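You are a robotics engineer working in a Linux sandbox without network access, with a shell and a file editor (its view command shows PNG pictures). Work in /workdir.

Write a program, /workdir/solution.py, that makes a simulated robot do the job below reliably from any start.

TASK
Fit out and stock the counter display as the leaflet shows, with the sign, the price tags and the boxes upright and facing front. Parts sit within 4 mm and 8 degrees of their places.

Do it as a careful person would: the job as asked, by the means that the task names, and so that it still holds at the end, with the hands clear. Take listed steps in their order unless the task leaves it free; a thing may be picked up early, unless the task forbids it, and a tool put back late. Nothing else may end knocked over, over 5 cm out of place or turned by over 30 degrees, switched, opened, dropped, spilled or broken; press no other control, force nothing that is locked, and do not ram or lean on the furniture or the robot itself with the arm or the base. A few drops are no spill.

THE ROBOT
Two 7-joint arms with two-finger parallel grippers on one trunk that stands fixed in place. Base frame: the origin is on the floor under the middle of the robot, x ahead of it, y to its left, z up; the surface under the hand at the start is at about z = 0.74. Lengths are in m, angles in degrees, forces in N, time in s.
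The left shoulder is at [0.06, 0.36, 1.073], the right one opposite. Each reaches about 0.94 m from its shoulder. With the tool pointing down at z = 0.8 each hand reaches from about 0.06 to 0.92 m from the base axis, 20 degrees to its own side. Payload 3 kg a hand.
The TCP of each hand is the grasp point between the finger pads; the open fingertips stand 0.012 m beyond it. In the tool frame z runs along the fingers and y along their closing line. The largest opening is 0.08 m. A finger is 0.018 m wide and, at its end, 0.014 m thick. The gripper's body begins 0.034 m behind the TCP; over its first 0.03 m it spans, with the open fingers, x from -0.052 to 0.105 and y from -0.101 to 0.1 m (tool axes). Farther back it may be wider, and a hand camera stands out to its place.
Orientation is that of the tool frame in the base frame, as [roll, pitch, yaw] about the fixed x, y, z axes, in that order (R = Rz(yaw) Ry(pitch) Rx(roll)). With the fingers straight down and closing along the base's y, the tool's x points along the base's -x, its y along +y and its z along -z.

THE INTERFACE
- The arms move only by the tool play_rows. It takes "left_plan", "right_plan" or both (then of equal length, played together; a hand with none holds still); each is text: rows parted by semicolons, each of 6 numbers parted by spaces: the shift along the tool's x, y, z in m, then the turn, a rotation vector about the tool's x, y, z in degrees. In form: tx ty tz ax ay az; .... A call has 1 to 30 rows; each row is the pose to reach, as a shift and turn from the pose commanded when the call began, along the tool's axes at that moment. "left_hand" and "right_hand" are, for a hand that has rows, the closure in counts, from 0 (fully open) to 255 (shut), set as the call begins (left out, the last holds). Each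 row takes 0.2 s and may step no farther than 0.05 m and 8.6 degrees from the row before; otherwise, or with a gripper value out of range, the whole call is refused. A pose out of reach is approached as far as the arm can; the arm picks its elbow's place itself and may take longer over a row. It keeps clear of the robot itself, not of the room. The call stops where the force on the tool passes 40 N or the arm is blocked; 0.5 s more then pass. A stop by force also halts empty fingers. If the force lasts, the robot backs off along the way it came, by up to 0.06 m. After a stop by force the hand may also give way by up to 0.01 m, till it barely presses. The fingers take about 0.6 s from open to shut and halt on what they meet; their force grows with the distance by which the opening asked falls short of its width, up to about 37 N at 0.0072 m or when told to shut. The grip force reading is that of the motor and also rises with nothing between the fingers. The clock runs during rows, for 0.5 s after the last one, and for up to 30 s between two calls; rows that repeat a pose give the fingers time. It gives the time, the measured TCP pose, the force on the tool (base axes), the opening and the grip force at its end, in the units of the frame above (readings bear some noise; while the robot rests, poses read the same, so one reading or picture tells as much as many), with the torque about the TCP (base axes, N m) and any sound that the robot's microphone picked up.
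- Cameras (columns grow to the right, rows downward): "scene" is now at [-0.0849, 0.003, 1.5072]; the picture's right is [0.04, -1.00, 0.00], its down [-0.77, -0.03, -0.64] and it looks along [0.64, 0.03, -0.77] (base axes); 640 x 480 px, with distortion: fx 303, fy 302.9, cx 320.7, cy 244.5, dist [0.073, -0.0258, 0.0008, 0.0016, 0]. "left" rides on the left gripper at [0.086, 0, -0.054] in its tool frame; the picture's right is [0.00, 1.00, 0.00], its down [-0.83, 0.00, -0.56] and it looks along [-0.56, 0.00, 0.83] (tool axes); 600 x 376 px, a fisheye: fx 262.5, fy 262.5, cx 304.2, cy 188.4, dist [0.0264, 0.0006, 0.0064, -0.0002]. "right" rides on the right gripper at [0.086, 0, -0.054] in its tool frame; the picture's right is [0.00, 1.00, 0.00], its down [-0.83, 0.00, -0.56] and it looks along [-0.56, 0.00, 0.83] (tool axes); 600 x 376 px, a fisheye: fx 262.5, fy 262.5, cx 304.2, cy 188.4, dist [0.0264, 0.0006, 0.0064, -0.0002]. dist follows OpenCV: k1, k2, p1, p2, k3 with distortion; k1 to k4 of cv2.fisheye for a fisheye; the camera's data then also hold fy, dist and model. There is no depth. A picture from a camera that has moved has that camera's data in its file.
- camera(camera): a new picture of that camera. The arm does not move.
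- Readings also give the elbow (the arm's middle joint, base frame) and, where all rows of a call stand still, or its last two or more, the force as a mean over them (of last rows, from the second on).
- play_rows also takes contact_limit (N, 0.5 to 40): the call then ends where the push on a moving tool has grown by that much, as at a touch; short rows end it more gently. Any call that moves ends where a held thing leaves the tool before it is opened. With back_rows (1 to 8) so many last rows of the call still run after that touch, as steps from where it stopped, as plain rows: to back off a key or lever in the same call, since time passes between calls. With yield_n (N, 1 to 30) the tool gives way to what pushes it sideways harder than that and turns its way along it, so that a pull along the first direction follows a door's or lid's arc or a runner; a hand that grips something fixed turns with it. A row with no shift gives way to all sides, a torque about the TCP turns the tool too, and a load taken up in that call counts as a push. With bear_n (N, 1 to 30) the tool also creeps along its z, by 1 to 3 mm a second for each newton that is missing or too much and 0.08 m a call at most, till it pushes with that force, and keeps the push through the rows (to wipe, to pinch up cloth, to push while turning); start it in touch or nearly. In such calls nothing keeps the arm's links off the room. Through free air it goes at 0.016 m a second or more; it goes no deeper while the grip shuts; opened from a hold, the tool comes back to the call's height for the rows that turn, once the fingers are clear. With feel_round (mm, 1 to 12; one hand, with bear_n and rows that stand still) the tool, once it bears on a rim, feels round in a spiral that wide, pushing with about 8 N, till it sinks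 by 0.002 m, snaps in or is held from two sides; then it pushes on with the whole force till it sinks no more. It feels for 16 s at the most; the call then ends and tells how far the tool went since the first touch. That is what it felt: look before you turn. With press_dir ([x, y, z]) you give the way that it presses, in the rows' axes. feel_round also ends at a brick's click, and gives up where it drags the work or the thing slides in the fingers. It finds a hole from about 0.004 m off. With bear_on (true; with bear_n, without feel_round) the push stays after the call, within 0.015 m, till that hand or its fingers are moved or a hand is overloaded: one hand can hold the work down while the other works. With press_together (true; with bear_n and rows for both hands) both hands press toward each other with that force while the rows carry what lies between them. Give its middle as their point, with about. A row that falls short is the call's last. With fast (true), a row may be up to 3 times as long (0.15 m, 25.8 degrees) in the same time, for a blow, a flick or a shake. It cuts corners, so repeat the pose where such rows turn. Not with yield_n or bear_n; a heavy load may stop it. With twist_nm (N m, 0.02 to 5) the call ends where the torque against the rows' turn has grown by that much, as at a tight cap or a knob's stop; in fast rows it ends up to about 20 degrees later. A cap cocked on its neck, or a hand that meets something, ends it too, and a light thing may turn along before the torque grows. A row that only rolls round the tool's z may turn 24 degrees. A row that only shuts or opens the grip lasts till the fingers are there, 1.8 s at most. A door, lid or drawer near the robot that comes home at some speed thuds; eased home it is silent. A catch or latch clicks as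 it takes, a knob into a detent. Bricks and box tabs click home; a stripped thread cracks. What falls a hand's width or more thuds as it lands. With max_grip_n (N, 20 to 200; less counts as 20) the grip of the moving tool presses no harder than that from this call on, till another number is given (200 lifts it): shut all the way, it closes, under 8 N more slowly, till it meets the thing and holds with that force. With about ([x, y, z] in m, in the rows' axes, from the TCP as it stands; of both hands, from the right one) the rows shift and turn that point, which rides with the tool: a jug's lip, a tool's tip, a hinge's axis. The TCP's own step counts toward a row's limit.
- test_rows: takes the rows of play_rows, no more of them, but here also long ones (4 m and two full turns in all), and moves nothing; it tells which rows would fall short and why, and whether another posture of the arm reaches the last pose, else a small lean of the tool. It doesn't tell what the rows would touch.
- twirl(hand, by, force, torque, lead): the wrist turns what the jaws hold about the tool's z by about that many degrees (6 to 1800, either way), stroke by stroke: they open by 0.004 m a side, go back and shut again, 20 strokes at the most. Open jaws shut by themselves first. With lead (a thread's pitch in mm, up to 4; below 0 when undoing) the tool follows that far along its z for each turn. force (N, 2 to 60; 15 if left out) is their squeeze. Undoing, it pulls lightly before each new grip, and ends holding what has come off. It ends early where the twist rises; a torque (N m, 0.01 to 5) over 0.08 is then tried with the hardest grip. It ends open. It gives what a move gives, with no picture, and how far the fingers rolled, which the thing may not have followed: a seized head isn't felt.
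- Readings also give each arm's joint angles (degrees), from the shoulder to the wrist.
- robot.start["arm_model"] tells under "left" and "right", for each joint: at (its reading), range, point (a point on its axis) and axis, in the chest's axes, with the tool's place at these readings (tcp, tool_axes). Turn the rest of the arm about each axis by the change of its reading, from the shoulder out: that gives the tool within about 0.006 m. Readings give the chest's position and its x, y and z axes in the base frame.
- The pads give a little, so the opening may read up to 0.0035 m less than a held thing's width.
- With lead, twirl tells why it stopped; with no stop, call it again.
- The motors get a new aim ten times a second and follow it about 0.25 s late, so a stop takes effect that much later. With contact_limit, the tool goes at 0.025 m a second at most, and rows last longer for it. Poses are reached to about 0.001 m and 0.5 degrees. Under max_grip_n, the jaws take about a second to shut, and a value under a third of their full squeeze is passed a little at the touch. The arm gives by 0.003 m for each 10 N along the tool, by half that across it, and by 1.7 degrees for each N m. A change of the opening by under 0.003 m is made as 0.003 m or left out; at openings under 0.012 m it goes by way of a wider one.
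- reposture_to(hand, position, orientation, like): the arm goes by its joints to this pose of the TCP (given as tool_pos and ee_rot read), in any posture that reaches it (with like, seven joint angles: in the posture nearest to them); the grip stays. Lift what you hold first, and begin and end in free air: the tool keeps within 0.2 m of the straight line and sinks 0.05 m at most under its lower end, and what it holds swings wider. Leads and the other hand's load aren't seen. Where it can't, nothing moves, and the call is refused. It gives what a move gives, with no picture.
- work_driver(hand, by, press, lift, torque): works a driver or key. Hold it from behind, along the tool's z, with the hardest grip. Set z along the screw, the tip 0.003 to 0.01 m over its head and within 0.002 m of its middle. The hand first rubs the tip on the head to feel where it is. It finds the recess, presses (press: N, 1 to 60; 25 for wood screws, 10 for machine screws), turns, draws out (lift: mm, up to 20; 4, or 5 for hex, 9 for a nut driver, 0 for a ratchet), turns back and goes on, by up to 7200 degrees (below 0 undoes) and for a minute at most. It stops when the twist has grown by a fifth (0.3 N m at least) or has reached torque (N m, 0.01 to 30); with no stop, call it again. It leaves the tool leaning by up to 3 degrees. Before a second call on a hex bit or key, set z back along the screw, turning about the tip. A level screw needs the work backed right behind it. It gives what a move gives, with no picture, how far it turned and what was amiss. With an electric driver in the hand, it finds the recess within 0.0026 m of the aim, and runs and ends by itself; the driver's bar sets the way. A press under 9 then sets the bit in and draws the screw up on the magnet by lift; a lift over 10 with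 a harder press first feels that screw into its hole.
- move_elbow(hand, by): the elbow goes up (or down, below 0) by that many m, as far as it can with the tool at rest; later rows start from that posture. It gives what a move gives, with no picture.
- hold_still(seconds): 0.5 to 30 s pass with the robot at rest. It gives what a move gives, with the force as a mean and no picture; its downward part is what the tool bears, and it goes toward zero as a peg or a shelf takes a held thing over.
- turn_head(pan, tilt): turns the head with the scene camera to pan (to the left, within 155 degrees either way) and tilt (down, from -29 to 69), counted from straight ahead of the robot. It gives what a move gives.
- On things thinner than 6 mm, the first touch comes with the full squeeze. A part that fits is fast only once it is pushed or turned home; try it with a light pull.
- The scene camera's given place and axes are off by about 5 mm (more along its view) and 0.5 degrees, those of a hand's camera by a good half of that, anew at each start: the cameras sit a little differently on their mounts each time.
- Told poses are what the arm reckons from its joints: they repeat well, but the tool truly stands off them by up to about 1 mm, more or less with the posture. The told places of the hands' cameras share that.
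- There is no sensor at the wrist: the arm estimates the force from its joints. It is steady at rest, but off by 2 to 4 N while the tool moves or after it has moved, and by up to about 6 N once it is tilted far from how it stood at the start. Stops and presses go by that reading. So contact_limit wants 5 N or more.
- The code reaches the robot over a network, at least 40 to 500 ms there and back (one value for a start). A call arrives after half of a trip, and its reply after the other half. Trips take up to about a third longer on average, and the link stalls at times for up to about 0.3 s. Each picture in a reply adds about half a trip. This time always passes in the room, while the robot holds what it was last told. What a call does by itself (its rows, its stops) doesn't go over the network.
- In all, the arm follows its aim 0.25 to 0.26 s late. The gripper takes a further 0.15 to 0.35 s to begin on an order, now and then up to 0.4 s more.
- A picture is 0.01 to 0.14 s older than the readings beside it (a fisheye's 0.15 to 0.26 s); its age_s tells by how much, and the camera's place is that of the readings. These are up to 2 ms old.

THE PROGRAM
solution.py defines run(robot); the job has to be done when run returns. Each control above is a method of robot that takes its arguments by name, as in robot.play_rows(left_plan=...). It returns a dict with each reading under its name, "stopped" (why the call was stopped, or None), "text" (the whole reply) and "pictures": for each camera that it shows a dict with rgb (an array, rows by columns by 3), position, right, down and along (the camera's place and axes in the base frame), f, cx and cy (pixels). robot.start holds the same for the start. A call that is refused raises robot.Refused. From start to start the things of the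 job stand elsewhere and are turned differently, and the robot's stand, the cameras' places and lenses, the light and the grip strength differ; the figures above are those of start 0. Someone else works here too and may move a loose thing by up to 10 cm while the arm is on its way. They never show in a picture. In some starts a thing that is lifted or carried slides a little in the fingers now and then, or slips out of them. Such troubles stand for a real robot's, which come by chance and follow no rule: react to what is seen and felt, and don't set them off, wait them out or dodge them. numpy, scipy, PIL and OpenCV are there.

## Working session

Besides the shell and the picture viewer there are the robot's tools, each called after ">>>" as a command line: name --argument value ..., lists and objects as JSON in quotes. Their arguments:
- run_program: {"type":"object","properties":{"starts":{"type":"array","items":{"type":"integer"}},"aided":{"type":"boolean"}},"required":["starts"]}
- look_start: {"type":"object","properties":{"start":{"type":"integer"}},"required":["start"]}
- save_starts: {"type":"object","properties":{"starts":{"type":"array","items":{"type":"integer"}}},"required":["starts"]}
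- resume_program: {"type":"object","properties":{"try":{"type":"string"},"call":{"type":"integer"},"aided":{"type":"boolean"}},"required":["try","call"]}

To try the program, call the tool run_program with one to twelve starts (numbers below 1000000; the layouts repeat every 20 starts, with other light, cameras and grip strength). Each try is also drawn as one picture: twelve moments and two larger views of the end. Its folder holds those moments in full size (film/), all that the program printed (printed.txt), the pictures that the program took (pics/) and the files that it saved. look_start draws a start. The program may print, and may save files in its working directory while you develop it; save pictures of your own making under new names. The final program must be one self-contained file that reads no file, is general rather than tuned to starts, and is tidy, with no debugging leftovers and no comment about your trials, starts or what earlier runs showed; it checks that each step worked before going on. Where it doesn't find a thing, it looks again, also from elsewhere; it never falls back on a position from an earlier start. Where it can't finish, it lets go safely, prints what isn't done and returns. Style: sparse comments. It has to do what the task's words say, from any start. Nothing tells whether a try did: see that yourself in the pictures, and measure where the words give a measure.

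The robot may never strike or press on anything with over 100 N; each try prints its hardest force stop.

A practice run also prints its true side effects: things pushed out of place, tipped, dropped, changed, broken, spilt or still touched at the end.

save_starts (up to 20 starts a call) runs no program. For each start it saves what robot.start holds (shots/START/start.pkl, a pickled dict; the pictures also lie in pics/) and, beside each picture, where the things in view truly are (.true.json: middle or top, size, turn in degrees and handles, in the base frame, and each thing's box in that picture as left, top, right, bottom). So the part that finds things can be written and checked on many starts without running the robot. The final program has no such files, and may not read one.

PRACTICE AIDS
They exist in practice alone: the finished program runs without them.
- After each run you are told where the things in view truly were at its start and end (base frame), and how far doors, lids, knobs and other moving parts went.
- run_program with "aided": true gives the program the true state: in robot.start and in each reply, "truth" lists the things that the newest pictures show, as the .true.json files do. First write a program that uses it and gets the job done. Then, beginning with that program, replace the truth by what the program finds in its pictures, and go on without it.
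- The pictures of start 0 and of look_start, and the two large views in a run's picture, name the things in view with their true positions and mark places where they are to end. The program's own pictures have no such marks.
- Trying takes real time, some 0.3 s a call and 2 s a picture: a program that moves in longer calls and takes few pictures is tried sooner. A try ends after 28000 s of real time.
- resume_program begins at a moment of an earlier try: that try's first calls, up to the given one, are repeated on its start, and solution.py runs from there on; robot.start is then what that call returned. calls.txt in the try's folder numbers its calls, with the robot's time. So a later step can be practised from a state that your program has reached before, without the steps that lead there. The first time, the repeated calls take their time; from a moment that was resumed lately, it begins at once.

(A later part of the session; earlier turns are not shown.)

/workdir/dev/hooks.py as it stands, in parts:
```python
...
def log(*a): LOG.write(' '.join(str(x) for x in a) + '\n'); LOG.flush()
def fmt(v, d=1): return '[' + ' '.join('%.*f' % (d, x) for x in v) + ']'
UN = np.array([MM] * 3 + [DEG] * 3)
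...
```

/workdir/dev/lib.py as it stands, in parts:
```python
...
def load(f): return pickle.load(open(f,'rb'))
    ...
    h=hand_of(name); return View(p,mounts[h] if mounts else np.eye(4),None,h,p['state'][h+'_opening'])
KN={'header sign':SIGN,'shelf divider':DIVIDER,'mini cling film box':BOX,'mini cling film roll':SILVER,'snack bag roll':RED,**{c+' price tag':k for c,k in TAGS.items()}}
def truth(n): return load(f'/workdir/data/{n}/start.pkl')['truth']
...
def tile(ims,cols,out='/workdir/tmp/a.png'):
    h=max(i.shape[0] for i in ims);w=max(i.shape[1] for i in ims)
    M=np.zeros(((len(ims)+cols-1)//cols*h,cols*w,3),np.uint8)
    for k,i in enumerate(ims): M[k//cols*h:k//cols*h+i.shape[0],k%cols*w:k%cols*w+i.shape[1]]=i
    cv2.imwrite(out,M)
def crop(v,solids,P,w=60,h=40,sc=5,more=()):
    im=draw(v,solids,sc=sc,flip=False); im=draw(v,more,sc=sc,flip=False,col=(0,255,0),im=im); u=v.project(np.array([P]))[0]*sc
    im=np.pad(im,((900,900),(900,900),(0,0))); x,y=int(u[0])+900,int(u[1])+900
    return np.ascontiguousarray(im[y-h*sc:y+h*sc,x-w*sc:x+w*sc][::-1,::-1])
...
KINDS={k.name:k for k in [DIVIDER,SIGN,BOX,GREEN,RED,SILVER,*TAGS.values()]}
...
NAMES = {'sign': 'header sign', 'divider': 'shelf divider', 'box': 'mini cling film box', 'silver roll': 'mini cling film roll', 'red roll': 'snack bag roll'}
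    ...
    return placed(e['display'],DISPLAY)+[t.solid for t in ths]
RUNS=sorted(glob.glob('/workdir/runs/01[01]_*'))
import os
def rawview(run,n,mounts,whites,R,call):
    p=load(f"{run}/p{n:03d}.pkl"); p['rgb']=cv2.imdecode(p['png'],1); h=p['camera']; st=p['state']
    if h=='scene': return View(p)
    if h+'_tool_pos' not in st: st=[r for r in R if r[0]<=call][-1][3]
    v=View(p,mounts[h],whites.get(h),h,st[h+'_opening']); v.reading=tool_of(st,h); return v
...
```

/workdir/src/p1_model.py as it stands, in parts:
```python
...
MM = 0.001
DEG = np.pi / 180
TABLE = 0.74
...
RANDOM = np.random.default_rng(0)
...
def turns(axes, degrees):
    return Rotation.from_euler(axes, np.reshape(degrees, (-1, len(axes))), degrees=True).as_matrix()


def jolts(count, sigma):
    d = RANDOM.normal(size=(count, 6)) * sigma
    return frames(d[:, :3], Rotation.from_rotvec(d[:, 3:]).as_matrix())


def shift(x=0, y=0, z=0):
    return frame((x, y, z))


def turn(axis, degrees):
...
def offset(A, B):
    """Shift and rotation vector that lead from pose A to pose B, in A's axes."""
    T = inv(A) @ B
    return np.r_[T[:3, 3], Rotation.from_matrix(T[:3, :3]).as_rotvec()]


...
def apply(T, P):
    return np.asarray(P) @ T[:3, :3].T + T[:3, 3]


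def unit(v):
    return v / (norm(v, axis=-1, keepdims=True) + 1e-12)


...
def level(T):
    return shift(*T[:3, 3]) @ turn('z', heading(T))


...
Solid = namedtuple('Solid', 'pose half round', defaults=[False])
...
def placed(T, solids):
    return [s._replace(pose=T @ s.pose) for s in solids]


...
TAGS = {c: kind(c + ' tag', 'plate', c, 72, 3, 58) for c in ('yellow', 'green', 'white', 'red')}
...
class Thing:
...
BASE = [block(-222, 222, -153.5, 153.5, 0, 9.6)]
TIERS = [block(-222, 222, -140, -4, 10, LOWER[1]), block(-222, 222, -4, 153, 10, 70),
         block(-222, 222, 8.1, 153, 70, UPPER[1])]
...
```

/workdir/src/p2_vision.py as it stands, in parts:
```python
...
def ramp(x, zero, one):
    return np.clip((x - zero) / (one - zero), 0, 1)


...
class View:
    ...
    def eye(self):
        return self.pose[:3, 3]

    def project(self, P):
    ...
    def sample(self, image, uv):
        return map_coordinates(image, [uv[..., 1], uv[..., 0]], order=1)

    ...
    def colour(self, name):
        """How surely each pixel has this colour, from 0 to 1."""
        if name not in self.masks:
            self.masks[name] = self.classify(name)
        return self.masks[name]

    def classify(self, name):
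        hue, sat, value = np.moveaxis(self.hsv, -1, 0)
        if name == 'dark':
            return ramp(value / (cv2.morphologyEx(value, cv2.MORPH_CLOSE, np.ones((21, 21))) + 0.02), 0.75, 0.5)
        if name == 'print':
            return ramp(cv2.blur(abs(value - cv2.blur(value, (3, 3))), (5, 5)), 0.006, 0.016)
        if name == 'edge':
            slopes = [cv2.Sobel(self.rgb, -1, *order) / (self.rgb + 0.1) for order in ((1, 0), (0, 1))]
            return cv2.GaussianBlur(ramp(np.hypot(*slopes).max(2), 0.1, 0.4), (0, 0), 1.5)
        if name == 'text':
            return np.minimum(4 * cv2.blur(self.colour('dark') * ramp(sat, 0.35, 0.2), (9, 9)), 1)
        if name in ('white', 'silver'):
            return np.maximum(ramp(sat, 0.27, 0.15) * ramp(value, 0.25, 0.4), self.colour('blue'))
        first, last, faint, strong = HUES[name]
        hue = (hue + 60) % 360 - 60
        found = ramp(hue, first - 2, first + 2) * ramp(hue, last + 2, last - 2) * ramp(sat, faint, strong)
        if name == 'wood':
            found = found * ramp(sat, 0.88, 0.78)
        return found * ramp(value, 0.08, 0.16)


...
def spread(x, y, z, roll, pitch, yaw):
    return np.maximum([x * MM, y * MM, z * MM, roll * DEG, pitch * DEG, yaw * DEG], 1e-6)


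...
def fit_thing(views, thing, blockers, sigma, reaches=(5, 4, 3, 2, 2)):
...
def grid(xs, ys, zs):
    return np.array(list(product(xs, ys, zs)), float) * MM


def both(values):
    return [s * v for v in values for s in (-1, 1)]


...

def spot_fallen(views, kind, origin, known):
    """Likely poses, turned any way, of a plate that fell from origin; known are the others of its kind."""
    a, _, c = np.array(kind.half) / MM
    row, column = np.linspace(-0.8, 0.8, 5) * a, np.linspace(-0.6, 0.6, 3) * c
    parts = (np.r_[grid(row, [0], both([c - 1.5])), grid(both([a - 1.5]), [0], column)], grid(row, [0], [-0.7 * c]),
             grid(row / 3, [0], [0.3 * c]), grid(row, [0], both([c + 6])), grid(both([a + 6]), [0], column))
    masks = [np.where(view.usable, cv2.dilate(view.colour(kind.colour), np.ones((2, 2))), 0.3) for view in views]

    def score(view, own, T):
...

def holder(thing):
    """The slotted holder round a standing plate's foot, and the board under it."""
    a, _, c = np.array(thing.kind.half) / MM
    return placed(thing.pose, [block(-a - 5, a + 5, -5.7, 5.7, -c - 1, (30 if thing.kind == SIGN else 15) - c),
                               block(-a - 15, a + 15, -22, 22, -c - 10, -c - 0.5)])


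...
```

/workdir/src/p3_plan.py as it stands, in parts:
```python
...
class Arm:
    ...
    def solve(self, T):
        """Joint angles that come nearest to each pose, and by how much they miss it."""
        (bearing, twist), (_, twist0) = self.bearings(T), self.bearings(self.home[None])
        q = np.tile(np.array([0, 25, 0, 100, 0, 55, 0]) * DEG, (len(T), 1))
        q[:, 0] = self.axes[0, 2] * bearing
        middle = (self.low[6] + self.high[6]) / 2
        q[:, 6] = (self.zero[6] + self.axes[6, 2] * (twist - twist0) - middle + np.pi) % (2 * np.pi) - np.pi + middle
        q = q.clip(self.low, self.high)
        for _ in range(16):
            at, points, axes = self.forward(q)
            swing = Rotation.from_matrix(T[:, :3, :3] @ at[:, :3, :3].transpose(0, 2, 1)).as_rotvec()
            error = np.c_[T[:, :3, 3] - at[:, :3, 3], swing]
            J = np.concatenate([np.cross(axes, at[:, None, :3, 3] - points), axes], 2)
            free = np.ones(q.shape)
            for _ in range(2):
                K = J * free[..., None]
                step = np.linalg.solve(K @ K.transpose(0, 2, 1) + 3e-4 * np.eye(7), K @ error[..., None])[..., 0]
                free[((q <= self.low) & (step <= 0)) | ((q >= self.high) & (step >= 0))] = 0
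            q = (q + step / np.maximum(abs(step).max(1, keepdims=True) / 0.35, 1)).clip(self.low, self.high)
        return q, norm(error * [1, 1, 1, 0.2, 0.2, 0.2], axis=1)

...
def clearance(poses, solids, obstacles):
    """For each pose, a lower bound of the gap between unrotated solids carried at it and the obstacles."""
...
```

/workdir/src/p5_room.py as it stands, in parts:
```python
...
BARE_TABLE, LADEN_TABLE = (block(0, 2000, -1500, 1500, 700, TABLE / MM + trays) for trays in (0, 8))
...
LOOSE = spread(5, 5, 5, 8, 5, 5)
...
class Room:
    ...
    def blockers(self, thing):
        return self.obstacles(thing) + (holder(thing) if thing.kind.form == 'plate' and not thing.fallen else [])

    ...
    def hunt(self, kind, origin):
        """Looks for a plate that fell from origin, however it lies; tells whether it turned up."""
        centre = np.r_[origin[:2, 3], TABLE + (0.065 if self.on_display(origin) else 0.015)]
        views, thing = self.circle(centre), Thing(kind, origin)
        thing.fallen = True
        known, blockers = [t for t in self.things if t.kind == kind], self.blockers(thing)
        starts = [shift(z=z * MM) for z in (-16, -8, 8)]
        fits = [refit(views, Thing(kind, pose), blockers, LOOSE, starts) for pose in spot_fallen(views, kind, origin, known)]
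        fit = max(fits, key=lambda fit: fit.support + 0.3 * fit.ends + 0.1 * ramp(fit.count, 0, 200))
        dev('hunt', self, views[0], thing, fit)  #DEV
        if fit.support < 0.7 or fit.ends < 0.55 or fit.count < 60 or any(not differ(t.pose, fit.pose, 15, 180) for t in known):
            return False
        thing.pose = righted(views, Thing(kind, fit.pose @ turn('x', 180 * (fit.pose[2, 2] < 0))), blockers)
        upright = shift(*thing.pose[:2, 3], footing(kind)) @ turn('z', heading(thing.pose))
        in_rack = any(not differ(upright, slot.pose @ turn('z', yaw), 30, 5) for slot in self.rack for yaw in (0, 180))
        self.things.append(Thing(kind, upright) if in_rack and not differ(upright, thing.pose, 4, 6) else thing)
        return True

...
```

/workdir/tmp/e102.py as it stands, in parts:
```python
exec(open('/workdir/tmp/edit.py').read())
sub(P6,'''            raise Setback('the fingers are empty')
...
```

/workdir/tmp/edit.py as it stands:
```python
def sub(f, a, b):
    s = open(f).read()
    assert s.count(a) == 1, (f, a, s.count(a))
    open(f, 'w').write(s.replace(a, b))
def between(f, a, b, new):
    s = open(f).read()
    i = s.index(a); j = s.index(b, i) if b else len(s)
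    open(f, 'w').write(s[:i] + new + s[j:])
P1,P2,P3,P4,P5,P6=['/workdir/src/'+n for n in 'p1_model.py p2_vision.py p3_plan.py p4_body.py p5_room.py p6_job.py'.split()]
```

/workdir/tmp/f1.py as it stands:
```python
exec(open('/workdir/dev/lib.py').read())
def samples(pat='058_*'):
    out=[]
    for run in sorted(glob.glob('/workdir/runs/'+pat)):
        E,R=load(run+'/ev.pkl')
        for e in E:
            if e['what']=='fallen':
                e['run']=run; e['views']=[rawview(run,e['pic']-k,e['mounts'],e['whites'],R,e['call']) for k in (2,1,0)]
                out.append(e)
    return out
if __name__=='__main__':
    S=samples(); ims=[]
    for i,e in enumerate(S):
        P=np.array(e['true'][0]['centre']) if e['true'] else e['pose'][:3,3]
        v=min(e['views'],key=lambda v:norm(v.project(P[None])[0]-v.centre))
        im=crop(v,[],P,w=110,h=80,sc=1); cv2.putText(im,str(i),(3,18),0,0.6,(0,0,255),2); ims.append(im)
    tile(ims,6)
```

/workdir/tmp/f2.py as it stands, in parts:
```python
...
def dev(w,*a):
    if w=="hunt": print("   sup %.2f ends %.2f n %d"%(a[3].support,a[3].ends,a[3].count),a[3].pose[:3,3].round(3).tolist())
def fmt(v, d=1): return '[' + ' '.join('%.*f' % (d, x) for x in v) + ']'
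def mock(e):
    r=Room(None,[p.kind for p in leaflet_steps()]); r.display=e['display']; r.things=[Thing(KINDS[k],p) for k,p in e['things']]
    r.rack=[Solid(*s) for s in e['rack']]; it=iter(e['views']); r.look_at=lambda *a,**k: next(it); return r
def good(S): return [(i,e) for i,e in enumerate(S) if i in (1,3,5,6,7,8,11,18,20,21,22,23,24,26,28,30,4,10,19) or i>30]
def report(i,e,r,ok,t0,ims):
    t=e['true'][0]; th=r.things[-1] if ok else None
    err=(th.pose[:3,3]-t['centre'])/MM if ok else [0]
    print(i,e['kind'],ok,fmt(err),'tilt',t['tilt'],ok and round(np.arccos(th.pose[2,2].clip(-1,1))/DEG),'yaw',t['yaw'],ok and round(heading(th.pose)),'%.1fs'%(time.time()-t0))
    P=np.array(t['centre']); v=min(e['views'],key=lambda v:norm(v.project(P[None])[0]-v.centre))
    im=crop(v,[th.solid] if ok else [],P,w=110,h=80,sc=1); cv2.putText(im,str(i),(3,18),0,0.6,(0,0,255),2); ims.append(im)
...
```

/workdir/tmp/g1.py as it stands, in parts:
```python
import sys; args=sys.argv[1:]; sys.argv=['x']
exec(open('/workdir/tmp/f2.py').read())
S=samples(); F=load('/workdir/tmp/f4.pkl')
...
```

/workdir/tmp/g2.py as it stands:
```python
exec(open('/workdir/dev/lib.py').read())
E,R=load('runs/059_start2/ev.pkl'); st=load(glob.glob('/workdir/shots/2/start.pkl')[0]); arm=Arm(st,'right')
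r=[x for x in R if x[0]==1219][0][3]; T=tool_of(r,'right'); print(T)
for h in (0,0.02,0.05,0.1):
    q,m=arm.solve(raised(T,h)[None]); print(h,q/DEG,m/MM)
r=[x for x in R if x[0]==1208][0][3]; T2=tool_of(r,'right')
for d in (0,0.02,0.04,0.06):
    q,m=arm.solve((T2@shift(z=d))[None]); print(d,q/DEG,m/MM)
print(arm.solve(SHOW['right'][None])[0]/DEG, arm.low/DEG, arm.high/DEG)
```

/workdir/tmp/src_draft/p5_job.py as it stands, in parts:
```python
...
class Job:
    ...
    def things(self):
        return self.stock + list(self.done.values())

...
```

```bash
cd /workdir; cat > tmp/e103.py <<'EOF'
exec(open('/workdir/tmp/edit.py').read())
sub(P3,'''        q = q.clip(self.low, self.high)
        for _ in range(16):
''','''        best, miss = self.refine(T, q)
        for forearm in (100, -100):  # a nearly level tool needs another first guess
            k = np.flatnonzero((miss > 0.7 * MM) & (T[:, 2, 2] > -0.4))
            if len(k):
                q[:, 4], q[:, 6] = forearm * DEG, middle
                new, new_miss = self.refine(T[k], q[k])
                better = new_miss < miss[k]
                best[k[better]], miss[k[better]] = new[better], new_miss[better]
        return best, miss

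    def refine(self, T, q):
        q = q.clip(self.low, self.high)
        for _ in range(16):
''')
EOF
python3 tmp/e103.py; python3 tmp/g2.py | sed -n 5,8p
cat > tmp/g3.py <<'EOF'
exec(open('/workdir/dev/lib.py').read())
def hv(run,pic):
    E,R=load(run+'/ev.pkl'); e=[x for x in E if x['what']=='hunt' and x['pic']==pic][0]
    return e,E,R,[rawview(run,n,e['mounts'],e['whites'],R,e['call']) for n in (pic-2,pic-1,pic)]
def tname(e): return NAMES.get(e['kind'],e['kind'].replace(' tag',' price tag'))
if __name__=='__main__':
    ims=[]
    for a in sys.argv[1:]:
        run,pic=a.split(':'); run='/workdir/runs/'+run; e,E,R,V=hv(run,int(pic))
        c=[t for t in e['truth'] if t['name']==tname(e) and not any(k==e['kind'] and norm(p[:3,3]-t['centre'])<0.01 for k,p in e['things'])]
        P=np.array(c[0]['centre']) if c else e['fit'][0][:3,3]; print(a,c and (c[0]['centre'],c[0]['yaw'],c[0]['tilt']), apply(inv(e['display']),P)/MM)
        for v in V: ims.append(crop(v,[Thing(KINDS[e['kind']],e['fit'][0]).solid],P,w=90,h=60,sc=2))
    tile(ims,3)
EOF
python3 tmp/g3.py 059_start1:63 059_start1:125 059_start2:23 059_start3:134 059_start10:81
```

```text
0 [[ 32.65   0.92   0.   137.66 118.05  74.13  51.19]] [0.]
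0.02 [[ 32.88  -1.36   0.   137.34 117.56  72.77  53.52]] [0.]
0.05 [[ 33.24  -4.51   0.   136.57 116.7   70.75  57.08]] [0.]
0.1 [[ 33.83  -9.     0.   134.53 114.9   67.49  63.15]] [0.]
059_start1:63 ([0.605, 0.142, 0.793], -95.0, 0) [-111.03   -8.83   53.28]
059_start1:125 ([0.515, -0.021, 0.775], -95.0, 71) [ 58.84 -85.6   35.28]
059_start2:23 ([0.428, 0.145, 0.761], -91.0, 54) [  32.06 -182.32   21.23]
059_start3:134 ([0.477, 0.013, 0.747], -92.0, 100) [  63.11 -198.02    7.31]
059_start10:81 ([0.46, 0.113, 0.769], -92.0, 0) [ -87.61 -157.24   29.35]
```

View /workdir/tmp/a.png

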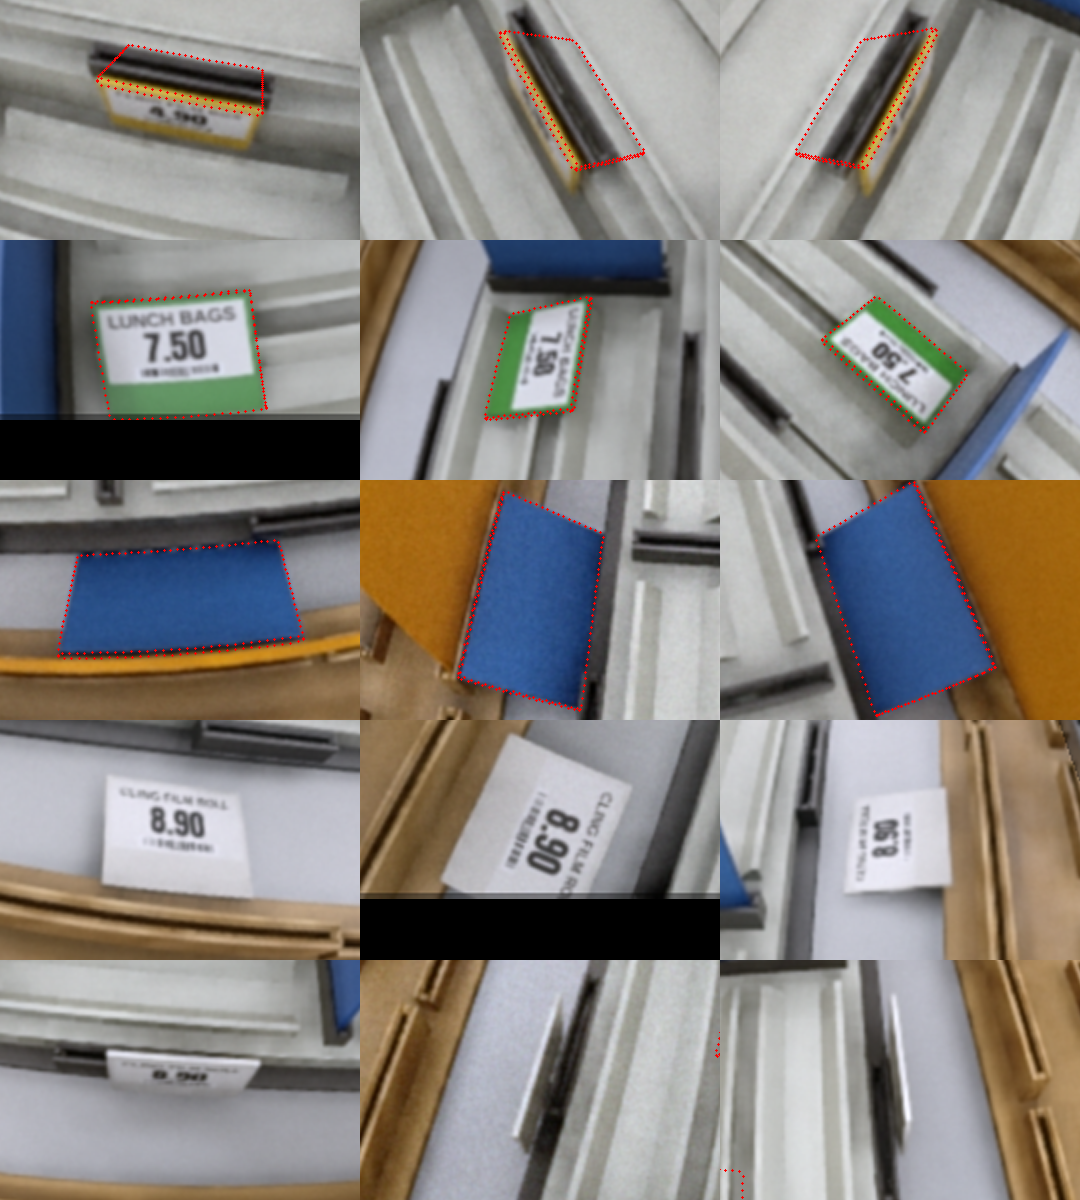

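```bash
cd /workdir; cat > tmp/g4.py <<'EOF'
__name__='x'
exec(open('/workdir/tmp/g3.py').read())
ims=[]
for a in ['059_start3:134','059_start10:81']:
    run,pic=a.split(':'); run='/workdir/runs/'+run; e,E,R,V=hv(run,int(pic))
    t=[t for t in e['truth'] if t['name']==tname(e)][0]; print('origin',e['pose'][:3,3],'true',t['centre'])
    kind=KINDS[e['kind']]
    for v in V:
        P=np.array(t['centre']); u=v.project(P[None])[0].astype(int)
        m=np.dstack([v.colour('white')*0.5,v.colour('edge'),v.colour('text')])*255*v.usable[...,None]
        ims.append(np.ascontiguousarray(m.astype(np.uint8)[::-1,::-1][20:330,100:500]))
    sp=spot_fallen(V,kind,e['pose'],[])
    print([ (p[:3,3]-t['centre']).round(3).tolist() for p in sp])
tile(ims,3)
EOF
python3 tmp/g4.py
```

```text
origin [0.49 0.12 0.86] true [0.477, 0.013, 0.747]
[[0.155, 0.12, 0.023], [0.197, 0.165, 0.062], [0.197, 0.161, 0.062], [0.201, 0.152, 0.059], [0.197, 0.18, 0.062], [0.195, 0.163, 0.064], [0.161, 0.122, 0.016], [0.159, 0.123, 0.019], [0.154, 0.128, 0.023], [0.161, 0.123, 0.015]]
origin [0.47 0.14 0.78] true [0.46, 0.113, 0.769]
[[0.124, 0.075, -0.014], [0.123, 0.076, -0.011], [0.121, 0.076, -0.002], [0.123, 0.074, -0.012], [0.121, 0.074, 0.0], [0.122, 0.074, -0.011], [0.122, 0.078, -0.009], [0.122, 0.076, -0.011], [0.121, 0.077, -0.01], [0.124, 0.077, -0.008]]
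```

View /workdir/tmp/a.png

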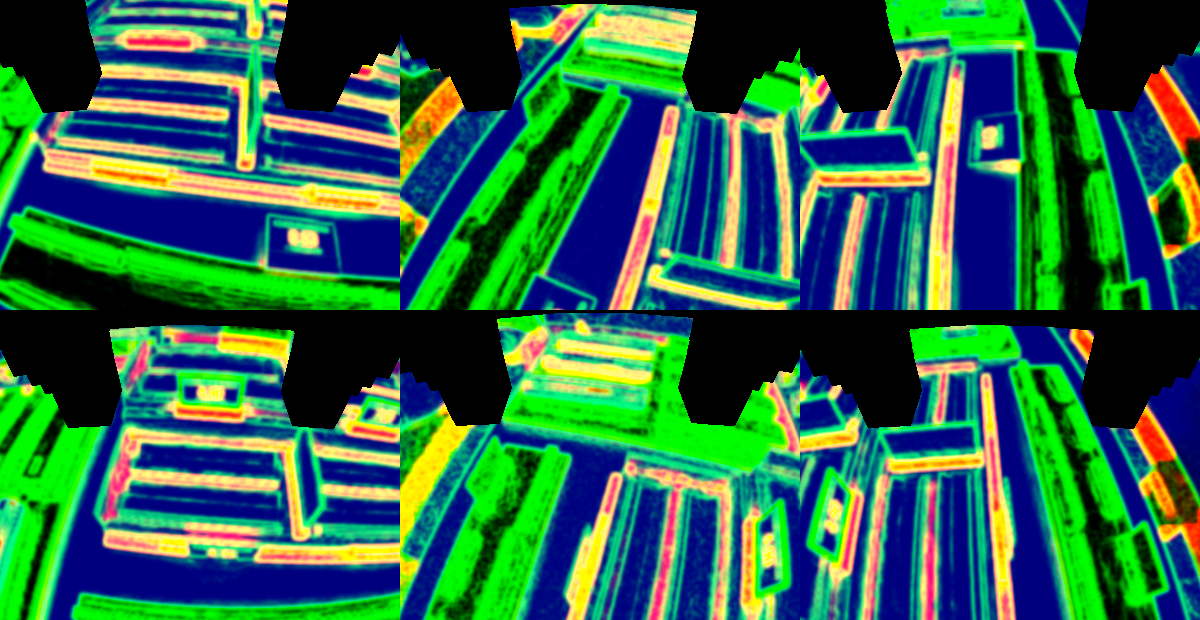

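```bash
cd /workdir; cat > tmp/e104.py <<'EOF'
exec(open('/workdir/tmp/edit.py').read())
sub(P2,"            return np.minimum(4 * cv2.blur(self.colour('dark') * ramp(sat, 0.35, 0.2), (9, 9)), 1)\n",
"            corners = np.sqrt(abs(cv2.cornerMinEigenVal(np.log(value + 0.1) * 1.0, 9)))\n            return ramp(corners, 0.03, 0.09) * ramp(cv2.blur(sat, (9, 9)), 0.35, 0.2)\n")
EOF
python3 tmp/e104.py; sed -i 's/^    sp=spot_fallen.*//; s/^    print(\[ (p.*//' tmp/g4.py; python3 tmp/g4.py
```

```text
origin [0.49 0.12 0.86] true [0.477, 0.013, 0.747]
origin [0.47 0.14 0.78] true [0.46, 0.113, 0.769]
```

View /workdir/tmp/a.png

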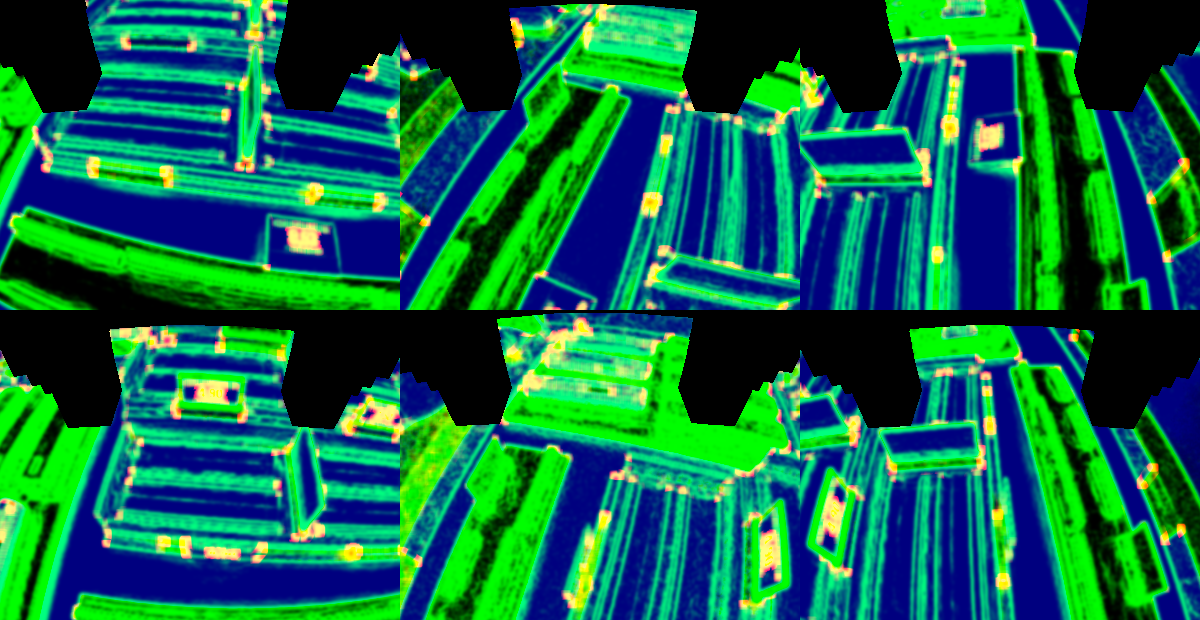

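```bash
cd /workdir; cat > tmp/e105.py <<'EOF'
exec(open('/workdir/tmp/edit.py').read())
sub(P2,"np.log(value + 0.1) * 1.0, 9","np.log(value + 0.1), 9")
between(P2,"def spot_fallen(","def holder(",'''def sunk(poses, kind, ground, depth):
    """Which of the poses lie so deep in the ground's solids that they can't be true."""
    return clearance(poses, [Solid(np.eye(4), np.array(kind.half))], ground) < -depth * MM


def spot_fallen(views, kind, origin, ground, known):
    """Likely poses, turned any way, of a plate that fell from origin; known are the others of its kind."""
    a, _, c = np.array(kind.half) / MM
    row, column = np.linspace(-0.8, 0.8, 5) * a, np.linspace(-0.6, 0.6, 3) * c
    parts = (grid(row, [0], both([c - 1.5])), grid(both([a - 1.5]), [0], column), grid(row, [0], [-0.7 * c]),
             grid(row / 3, [0], [0.2 * c]), grid(row, [0], both([c + 6])), grid(both([a + 6]), [0], column))
    masks = [np.where(view.usable, cv2.dilate(view.colour(kind.colour), np.ones((2, 2))), 0.3) for view in views]

    def score(view, own, T):
        uv = [view.project(P @ T[:, :3, :3].transpose(0, 2, 1) + T[:, None, :3, 3]) for P in parts]
        rims, ends, foot, middle, over, beside = (view.sample(own, p).mean(1) for p in uv)
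        text = view.sample(view.colour('text'), uv[3]).mean(1)
        front = (((view.eye - T[:, :3, 3]) * T[:, :3, 1]).sum(1) < 0) & (kind in TAGS.values())
        inside = np.prod(0.1 + np.array([(rims + ends) / 2, foot, np.where(front, 2 * text, middle * (1 - text))]), 0)
        if kind.colour != 'white':
            return inside * np.sqrt((1.1 - over) * (1.1 - beside))
        rims, ends, foot = (view.sample(view.colour('edge'), p).mean(1) for p in uv[:3])
        return inside * (0.1 + rims) * (0.1 + ends) * (1.3 - foot)

    T = level(origin) @ jolts(300000, spread(60, 60, 0, 0, 0, 0))
    T[::3, :3, :3] = jolts(100000, spread(0, 0, 0, 180, 180, 180))[:, :3, :3]
    T[:, :3, :3] = T[:, :3, :3] @ turns('xyz', RANDOM.normal(size=(len(T), 3)) * [120, 8, 12])
    T[:, 2, 3] = TABLE + abs(T[:, 2, :3]) @ kind.half + RANDOM.uniform(0, 0.35, len(T)) ** 2
    likely = np.ones(len(T))
    for view, own in zip(views, masks):
        nearby = cv2.blur(own * (0.1 if kind.colour == 'white' else 1) + view.colour('text'), (31, 31))
        likely *= 0.02 + view.sample(nearby, view.project(T[:, :3, 3]))
    T = T[np.argsort(-likely * RANDOM.uniform(0.3, 1, len(T)))[:60000]]
    for size in (1, 0.7, 0.5, 0.3, 0.2):
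        for thing in known:
            T = T[norm(T[:, :3, 3] - thing.pose[:3, 3], axis=1) > 0.02]
        T = T[np.argsort(-np.prod([score(view, own, T) for view, own in zip(views, masks)], 0))[:8000]]
        T = T[~sunk(T, kind, ground, 3 + 7 * size)]
        distinct = np.unique(np.round(np.c_[T[:, :2, 3] / 0.025, abs(T[:, :3, 1]) * 2]), axis=0, return_index=True)[1]
        best = T[np.sort(distinct)[:int(120 * size)]]
        T = np.r_[best, np.repeat(best, 100, 0) @ jolts(100 * len(best), size * spread(6, 6, 6, 9, 7, 7))]
    return best[:10]


''')
between(P5,"        starts = [shift(z=z * MM) for z in (-16, -8, 8)]","        dev('hunt'",'''        ground, starts = [BARE_TABLE, *placed(self.display, BASE + TIERS)], [shift(z=z * MM) for z in (-16, -8, 8)]
        fits = [fit_thing(views, Thing(kind, pose @ start), blockers, LOOSE)
                for pose in spot_fallen(views, kind, origin, ground, known) for start in [np.eye(4), *starts]]
        fit = max(fits, key=lambda fit: fit.support + 0.3 * fit.ends + 0.2 * ramp(fit.count, 0, 200)
                  - sunk(fit.pose[None], kind, ground, 4)[0])
''')
EOF
python3 tmp/e105.py
cat > tmp/g5.py <<'EOF'
import sys; args=sys.argv[1:]; sys.argv=['x']
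exec(open('/workdir/tmp/f2.py').read())
src=open('/workdir/tmp/g3.py').read(); exec(src[src.index('def hv'):src.index("if __name__")])
def dev(w,*a):
    if w=="hunt": print("   sup %.2f ends %.2f n %d"%(a[3].support,a[3].ends,a[3].count),end=' ')
def all_samples():
    S=[e for i,e in good(samples()) if i not in (1,4,10)]
    for run in sorted(glob.glob('/workdir/runs/059_*')+glob.glob('/workdir/runs/06[0-9]_*')):
        if not os.path.exists(run+'/ev.pkl'): continue
        E,R=load(run+'/ev.pkl'); seen=[]
        for e in E:
            if e['what']!='hunt' or not e['truth']: continue
            c=[t for t in e['truth'] if t['name']==tname(e) and t['centre'][2]>0.5 and not any(k==e['kind'] and norm(p[:3,3]-t['centre'])<0.01 for k,p in e['things'])]
            if not c or c[0]['centre'] in seen: continue
            seen.append(c[0]['centre']); e=dict(e,run=run,true=c,rack=[],views=[rawview(run,n,e['mounts'],e['whites'],R,e['call']) for n in range(e['pic']-2,e['pic']+1)])
            e['place']=[x for x in E if x['what']=='grasp' and x['call']<e['call']][-1]['place']; S.append(e)
    return S
S=all_samples()
def room_of(e):
    r=mock(e); first=[x for x in evs(e['run']) if x['what']=='grasp'][0]
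    r.rack=[s for n,p in first['things'] if KINDS[n].form=='plate' for s in holder(Thing(KINDS[n],p))]; return r
if 'lib' not in args:
    ims=[]; out=load('/workdir/tmp/g5.pkl') if os.path.exists('/workdir/tmp/g5.pkl') else {}
    for i,e in enumerate(S):
        if args and str(i) not in args and not (args[0]=='w' and 'white' in e['kind']) and not (args[0]=='new' and i not in out): continue
        r=room_of(e); t0=time.time(); ok=r.hunt(KINDS[e['kind']],e['pose']); report(i,e,r,ok,t0,ims)
        out[i]=(r.things[-1].pose,r.things[-1].fallen) if ok else None
    tile(ims,6); pickle.dump(out,open('/workdir/tmp/g5.pkl','wb'))
EOF
timeout 550 python3 tmp/g5.py
```

```text
   sup 0.58 ends 0.10 n 117 0 white tag False [0.0] tilt 180 False yaw -97.0 False 3.9s
   sup 1.00 ends 1.00 n 296 1 divider True [0.4 -0.3 2.2] tilt 95 83 yaw -4.0 -4 3.6s
   sup 0.96 ends 0.90 n 237 2 yellow tag True [0.6 1.0 1.3] tilt 64 62 yaw -95.0 -95 3.5s
   sup 1.00 ends 0.99 n 211 3 green tag True [0.5 -0.0 1.0] tilt 77 75 yaw -95.0 -94 3.5s
   sup 0.99 ends 0.97 n 201 4 red tag True [0.6 -0.3 1.8] tilt 90 88 yaw -92.0 -91 3.6s
   sup 0.77 ends 0.86 n 164 5 green tag True [-0.6 -0.6 2.2] tilt 90 86 yaw -93.0 -93 3.6s
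   sup 0.99 ends 0.99 n 187 6 yellow tag True [0.1 0.5 2.1] tilt 90 90 yaw -90.0 -90 3.4s
   sup 0.39 ends 0.49 n 106 7 white tag False [0.0] tilt 0 False yaw -92.0 False 3.8s
   sup 0.96 ends 1.00 n 345 8 divider True [0.3 0.8 1.4] tilt 0 0 yaw -150.0 -150 3.9s
   sup 0.42 ends 0.20 n 125 9 white tag False [0.0] tilt 105 False yaw -91.0 False 3.8s
   sup 0.91 ends 0.96 n 217 10 red tag True [0.4 0.1 1.2] tilt 0 1 yaw -92.0 -92 3.5s
   sup 0.93 ends 0.80 n 254 11 divider True [-0.2 -0.3 1.7] tilt 90 89 yaw -88.0 -88 3.7s
   sup 0.92 ends 0.93 n 240 12 yellow tag True [0.1 0.1 -0.3] tilt 98 96 yaw 2.0 2 3.8s
   sup 1.00 ends 1.00 n 412 13 divider True [-0.0 -1.0 2.4] tilt 95 85 yaw -99.0 -98 4.1s
   sup 0.90 ends 0.81 n 183 14 yellow tag True [1.8 -1.4 0.4] tilt 57 56 yaw -8.0 -8 3.6s
   sup 0.99 ends 1.00 n 178 15 red tag True [1.4 -1.7 -0.3] tilt 14 13 yaw -8.0 -8 3.6s
   sup 1.00 ends 1.00 n 16 16 yellow tag False [0.0] tilt 0 False yaw -95.0 False 3.5s
   sup 0.85 ends 0.53 n 154 17 yellow tag False [0.0] tilt 0 False yaw -95.0 False 4.0s
   sup 0.89 ends 0.80 n 174 18 green tag True [0.0 0.1 0.3] tilt 71 71 yaw -95.0 -95 3.8s
   sup 0.87 ends 0.69 n 102 19 green tag True [1.4 -1.0 0.2] tilt 4 1 yaw -93.0 -93 3.9s
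   sup 0.29 ends 0.07 n 37 20 white tag False [0.0] tilt 0 False yaw -92.0 False 4.2s
   sup 0.66 ends 0.78 n 116 21 red tag False [0.0] tilt 0 False yaw -90.0 False 3.9s
   sup 0.99 ends 0.98 n 201 22 divider True [0.5 -0.1 1.3] tilt 54 55 yaw -91.0 89 3.9s
   sup 0.99 ends 0.99 n 697 23 sign True [0.6 1.3 -0.7] tilt 0 0 yaw -91.0 -91 7.2s
   sup 0.99 ends 0.98 n 136 24 green tag True [0.8 0.4 1.5] tilt 56 57 yaw -91.0 90 3.7s
   sup 1.00 ends 0.99 n 216 25 green tag True [0.4 -0.0 1.9] tilt 57 57 yaw -91.0 -91 3.7s
   sup 0.95 ends 0.98 n 230 26 white tag True [0.2 0.5 0.9] tilt 73 73 yaw -83.0 -84 4.0s
   sup 0.99 ends 0.98 n 260 27 divider True [0.1 1.3 2.3] tilt 90 89 yaw -90.0 90 3.8s
   sup 0.98 ends 0.97 n 205 28 green tag True [-0.1 0.6 1.2] tilt 65 63 yaw -90.0 -90 3.6s
   sup 0.79 ends 0.76 n 196 29 white tag True [-0.2 1.0 2.3] tilt 100 101 yaw -92.0 -92 4.0s
   sup 0.95 ends 0.95 n 229 30 red tag True [-0.0 0.6 1.9] tilt 100 101 yaw -99.0 -99 3.6s
```

```bash
cd /workdir; cat > tmp/e106.py <<'EOF'
exec(open('/workdir/tmp/edit.py').read())
sub(P2,"cv2.blur(own * (0.1 if kind.colour == 'white' else 1) + view.colour('text'), (31, 31))","cv2.blur(own + 2 * view.colour('text'), (31, 31))")
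sub(P5,'''        fit = max(fits, key=lambda fit: fit.support + 0.3 * fit.ends + 0.2 * ramp(fit.count, 0, 200)
                  - sunk(fit.pose[None], kind, ground, 4)[0])
''','''        fit = max(fits, key=lambda fit: (fit.support + 0.3 * fit.ends) * fit.count / (fit.count + 30)
                  - sunk(fit.pose[None], kind, ground, 4)[0])
''')
EOF
python3 tmp/e106.py; python3 tmp/g5.py 0 7 9 16 17 20 26 29
cat > tmp/g6.py <<'EOF'
import sys; a0=sys.argv[1:]; sys.argv=['x','lib']
exec(open('/workdir/tmp/g5.py').read())
ims=[]
for i in map(int,a0):
    e=S[i]; r=room_of(e); t=e['true'][0]; kind=KINDS[e['kind']]; th=Thing(kind,shift(*t['centre'])@turn('z',t['yaw'])@turn('x',t['tilt'])); th.fallen=True
    for sg in (LOOSE,):
        f=fit_thing(e['views'],th,r.blockers(th),sg); print(i,'sup %.2f ends %.2f n %d'%(f.support,f.ends,f.count),fmt(offset(th.pose,f.pose)/UN))
    for v in e['views']: ims.append(crop(v,[Thing(kind,f.pose).solid],th.pose[:3,3],w=70,h=45,sc=2))
tile(ims,3)
EOF
python3 tmp/g6.py 0 7 20 16 17
```

```text
   sup 0.57 ends 0.10 n 116 0 white tag False [0.0] tilt 180 False yaw -97.0 False 3.8s
   sup 0.43 ends 0.36 n 108 7 white tag False [0.0] tilt 0 False yaw -92.0 False 3.6s
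   sup 0.36 ends 0.12 n 68 9 white tag False [0.0] tilt 105 False yaw -91.0 False 3.5s
   sup 0.51 ends 0.35 n 75 16 yellow tag False [0.0] tilt 0 False yaw -95.0 False 3.2s
   sup 0.84 ends 0.51 n 152 17 yellow tag False [0.0] tilt 0 False yaw -95.0 False 3.4s
   sup 0.40 ends 0.12 n 52 20 white tag False [0.0] tilt 0 False yaw -92.0 False 3.6s
   sup 0.96 ends 0.98 n 231 26 white tag True [0.2 0.5 0.8] tilt 73 73 yaw -83.0 -84 3.8s
   sup 0.79 ends 0.74 n 196 29 white tag True [-0.2 1.0 2.3] tilt 100 101 yaw -92.0 -92 3.8s
0 sup 0.58 ends 0.76 n 198 [0.0 1.4 -0.3 -0.0 -0.2 -0.7]
7 sup 0.84 ends 0.55 n 156 [-0.1 -1.6 -1.0 -2.1 -0.7 -0.3]
20 sup 0.66 ends 0.40 n 153 [-0.3 -2.8 -0.8 -7.4 0.8 0.1]
16 sup 0.94 ends 0.87 n 170 [0.2 0.4 1.0 -0.1 0.1 0.4]
17 sup 0.95 ends 0.88 n 139 [-0.0 0.1 1.8 0.4 -0.2 0.5]
```

View /workdir/tmp/a.png

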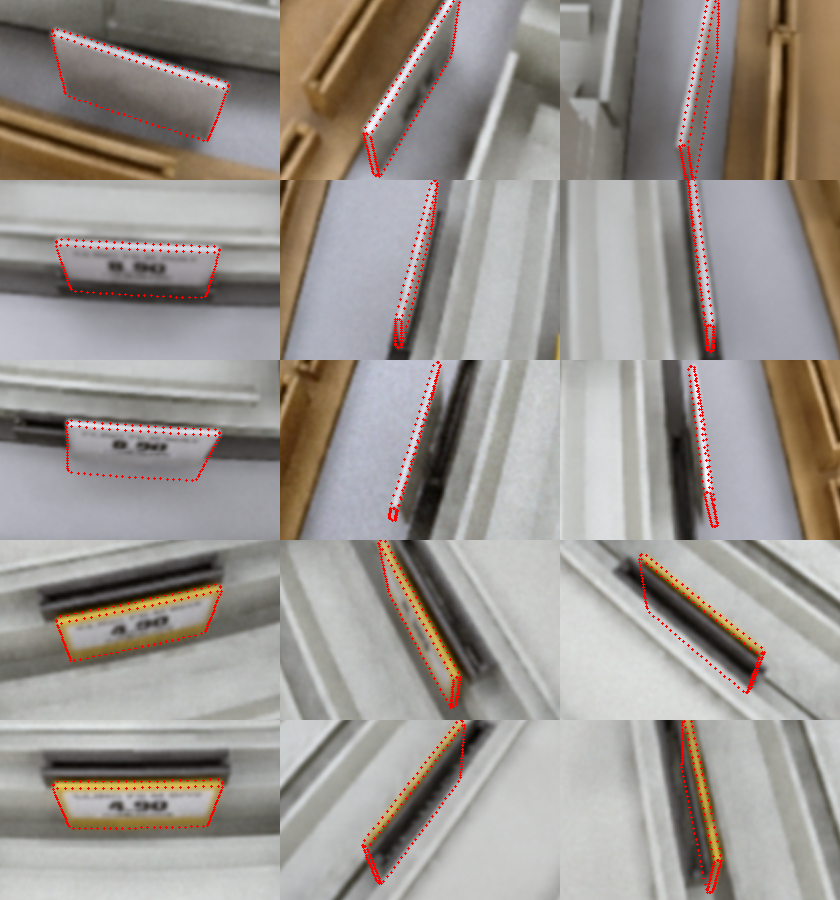

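```bash
cd /workdir; cat > tmp/e107.py <<'EOF'
exec(open('/workdir/tmp/edit.py').read())
sub(P2,"    T[:, :3, :3] = T[:, :3, :3] @ turns('xyz', RANDOM.normal(size=(len(T), 3)) * [120, 8, 12])\n",
"    sizes = np.array([[120, 8, 12], [120, 8, 12], [4, 3, 6]])[RANDOM.integers(3, size=len(T))]\n    T[:, :3, :3] = T[:, :3, :3] @ turns('xyz', RANDOM.normal(size=sizes.shape) * sizes)\n")
sub(P2,"        T = T[np.argsort(-np.prod([score(view, own, T) for view, own in zip(views, masks)], 0))[:8000]]\n",
"        scores = np.sort([score(view, own, T) for view, own in zip(views, masks)], 0)\n        T = T[np.argsort(-np.linspace(0.2, 1, len(views)) @ np.log(scores))[:8000]]\n")
sub(P2,"""        front = (((view.eye - T[:, :3, 3]) * T[:, :3, 1]).sum(1) < 0) & (kind in TAGS.values())
        inside = np.prod(0.1 + np.array([(rims + ends) / 2, foot, np.where(front, 2 * text, middle * (1 - text))]), 0)
""","""        facing = (unit(view.eye - T[:, :3, 3]) * T[:, :3, 1]).sum(1)
        face = np.where((facing < 0) & (kind in TAGS.values()), 2 * text, middle * (1 - text))
        inside = np.prod(0.1 + np.array([(rims + ends) / 2, foot, np.where(abs(facing) < 0.2, 0.5, face)]), 0)
""")
EOF
python3 tmp/e107.py; python3 tmp/g5.py | cut -c1-100
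```

```text
   sup 0.45 ends 0.30 n 150 0 white tag False [0.0] tilt 180 False yaw -97.0 False 4.1s
   sup 1.00 ends 1.00 n 297 1 divider True [0.5 -0.3 2.1] tilt 95 83 yaw -4.0 -4 3.8s
   sup 0.95 ends 0.90 n 236 2 yellow tag True [0.6 1.0 1.4] tilt 64 62 yaw -95.0 -95 3.6s
   sup 1.00 ends 1.00 n 212 3 green tag True [0.5 -0.1 0.9] tilt 77 75 yaw -95.0 -94 3.6s
   sup 0.99 ends 0.98 n 200 4 red tag True [0.6 -0.3 2.1] tilt 90 89 yaw -92.0 -91 3.5s
   sup 0.78 ends 0.87 n 166 5 green tag True [-0.6 -0.6 2.1] tilt 90 87 yaw -93.0 -93 3.5s
   sup 0.98 ends 0.98 n 188 6 yellow tag True [0.3 0.4 1.9] tilt 90 92 yaw -90.0 -90 3.5s
   sup 0.39 ends 0.53 n 114 7 white tag False [0.0] tilt 0 False yaw -92.0 False 3.9s
   sup 0.96 ends 1.00 n 345 8 divider True [0.3 0.8 1.5] tilt 0 0 yaw -150.0 -150 4.0s
   sup 0.40 ends 0.06 n 79 9 white tag False [0.0] tilt 105 False yaw -91.0 False 3.7s
   sup 0.91 ends 0.98 n 219 10 red tag True [0.3 0.2 1.3] tilt 0 0 yaw -92.0 -92 3.4s
   sup 0.93 ends 0.80 n 254 11 divider True [-0.2 -0.3 1.6] tilt 90 90 yaw -88.0 -88 3.7s
   sup 0.92 ends 0.83 n 240 12 yellow tag True [-0.0 0.1 -0.6] tilt 98 97 yaw 2.0 2 3.5s
   sup 1.00 ends 1.00 n 412 13 divider True [-0.0 -1.0 2.4] tilt 95 85 yaw -99.0 -98 3.8s
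   sup 0.87 ends 0.75 n 180 14 yellow tag True [1.7 -1.4 0.7] tilt 57 56 yaw -8.0 -8 3.2s
   sup 0.99 ends 0.99 n 172 15 red tag True [1.3 -1.6 -0.4] tilt 14 13 yaw -8.0 -8 3.4s
   sup 0.65 ends 0.87 n 30 16 yellow tag False [0.0] tilt 0 False yaw -95.0 False 3.2s
   sup 0.95 ends 0.89 n 141 17 yellow tag True [0.0 0.0 1.9] tilt 0 0 yaw -95.0 -95 3.5s
   sup 0.89 ends 0.80 n 174 18 green tag True [0.0 0.1 0.2] tilt 71 71 yaw -95.0 -95 3.4s
   sup 0.83 ends 0.89 n 136 19 green tag True [-0.1 -1.0 1.2] tilt 4 4 yaw -93.0 -93 3.5s
   sup 0.31 ends 0.06 n 90 20 white tag False [0.0] tilt 0 False yaw -92.0 False 3.7s
   sup 0.56 ends 0.34 n 147 21 red tag False [0.0] tilt 0 False yaw -90.0 False 3.6s
   sup 0.98 ends 0.96 n 227 22 divider True [0.5 -0.1 1.8] tilt 54 55 yaw -91.0 89 3.6s
   sup 0.99 ends 0.99 n 698 23 sign True [0.6 1.3 -0.7] tilt 0 0 yaw -91.0 -91 5.5s
   sup 0.99 ends 0.99 n 102 24 green tag True [0.6 0.4 1.2] tilt 56 55 yaw -91.0 -91 3.4s
   sup 0.99 ends 0.98 n 264 25 green tag True [0.4 -0.0 2.1] tilt 57 57 yaw -91.0 -91 3.6s
   sup 0.96 ends 0.98 n 231 26 white tag True [0.2 0.5 0.9] tilt 73 73 yaw -83.0 -84 3.9s
   sup 0.99 ends 0.98 n 260 27 divider True [0.1 1.3 2.3] tilt 90 89 yaw -90.0 -90 3.8s
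   sup 0.98 ends 0.97 n 205 28 green tag True [-0.1 0.6 1.2] tilt 65 63 yaw -90.0 -90 3.4s
   sup 0.79 ends 0.75 n 197 29 white tag True [-0.2 1.0 2.2] tilt 100 101 yaw -92.0 -92 3.7s
   sup 0.94 ends 0.93 n 226 30 red tag True [-0.0 0.6 1.8] tilt 100 101 yaw -99.0 -99 3.4s
```

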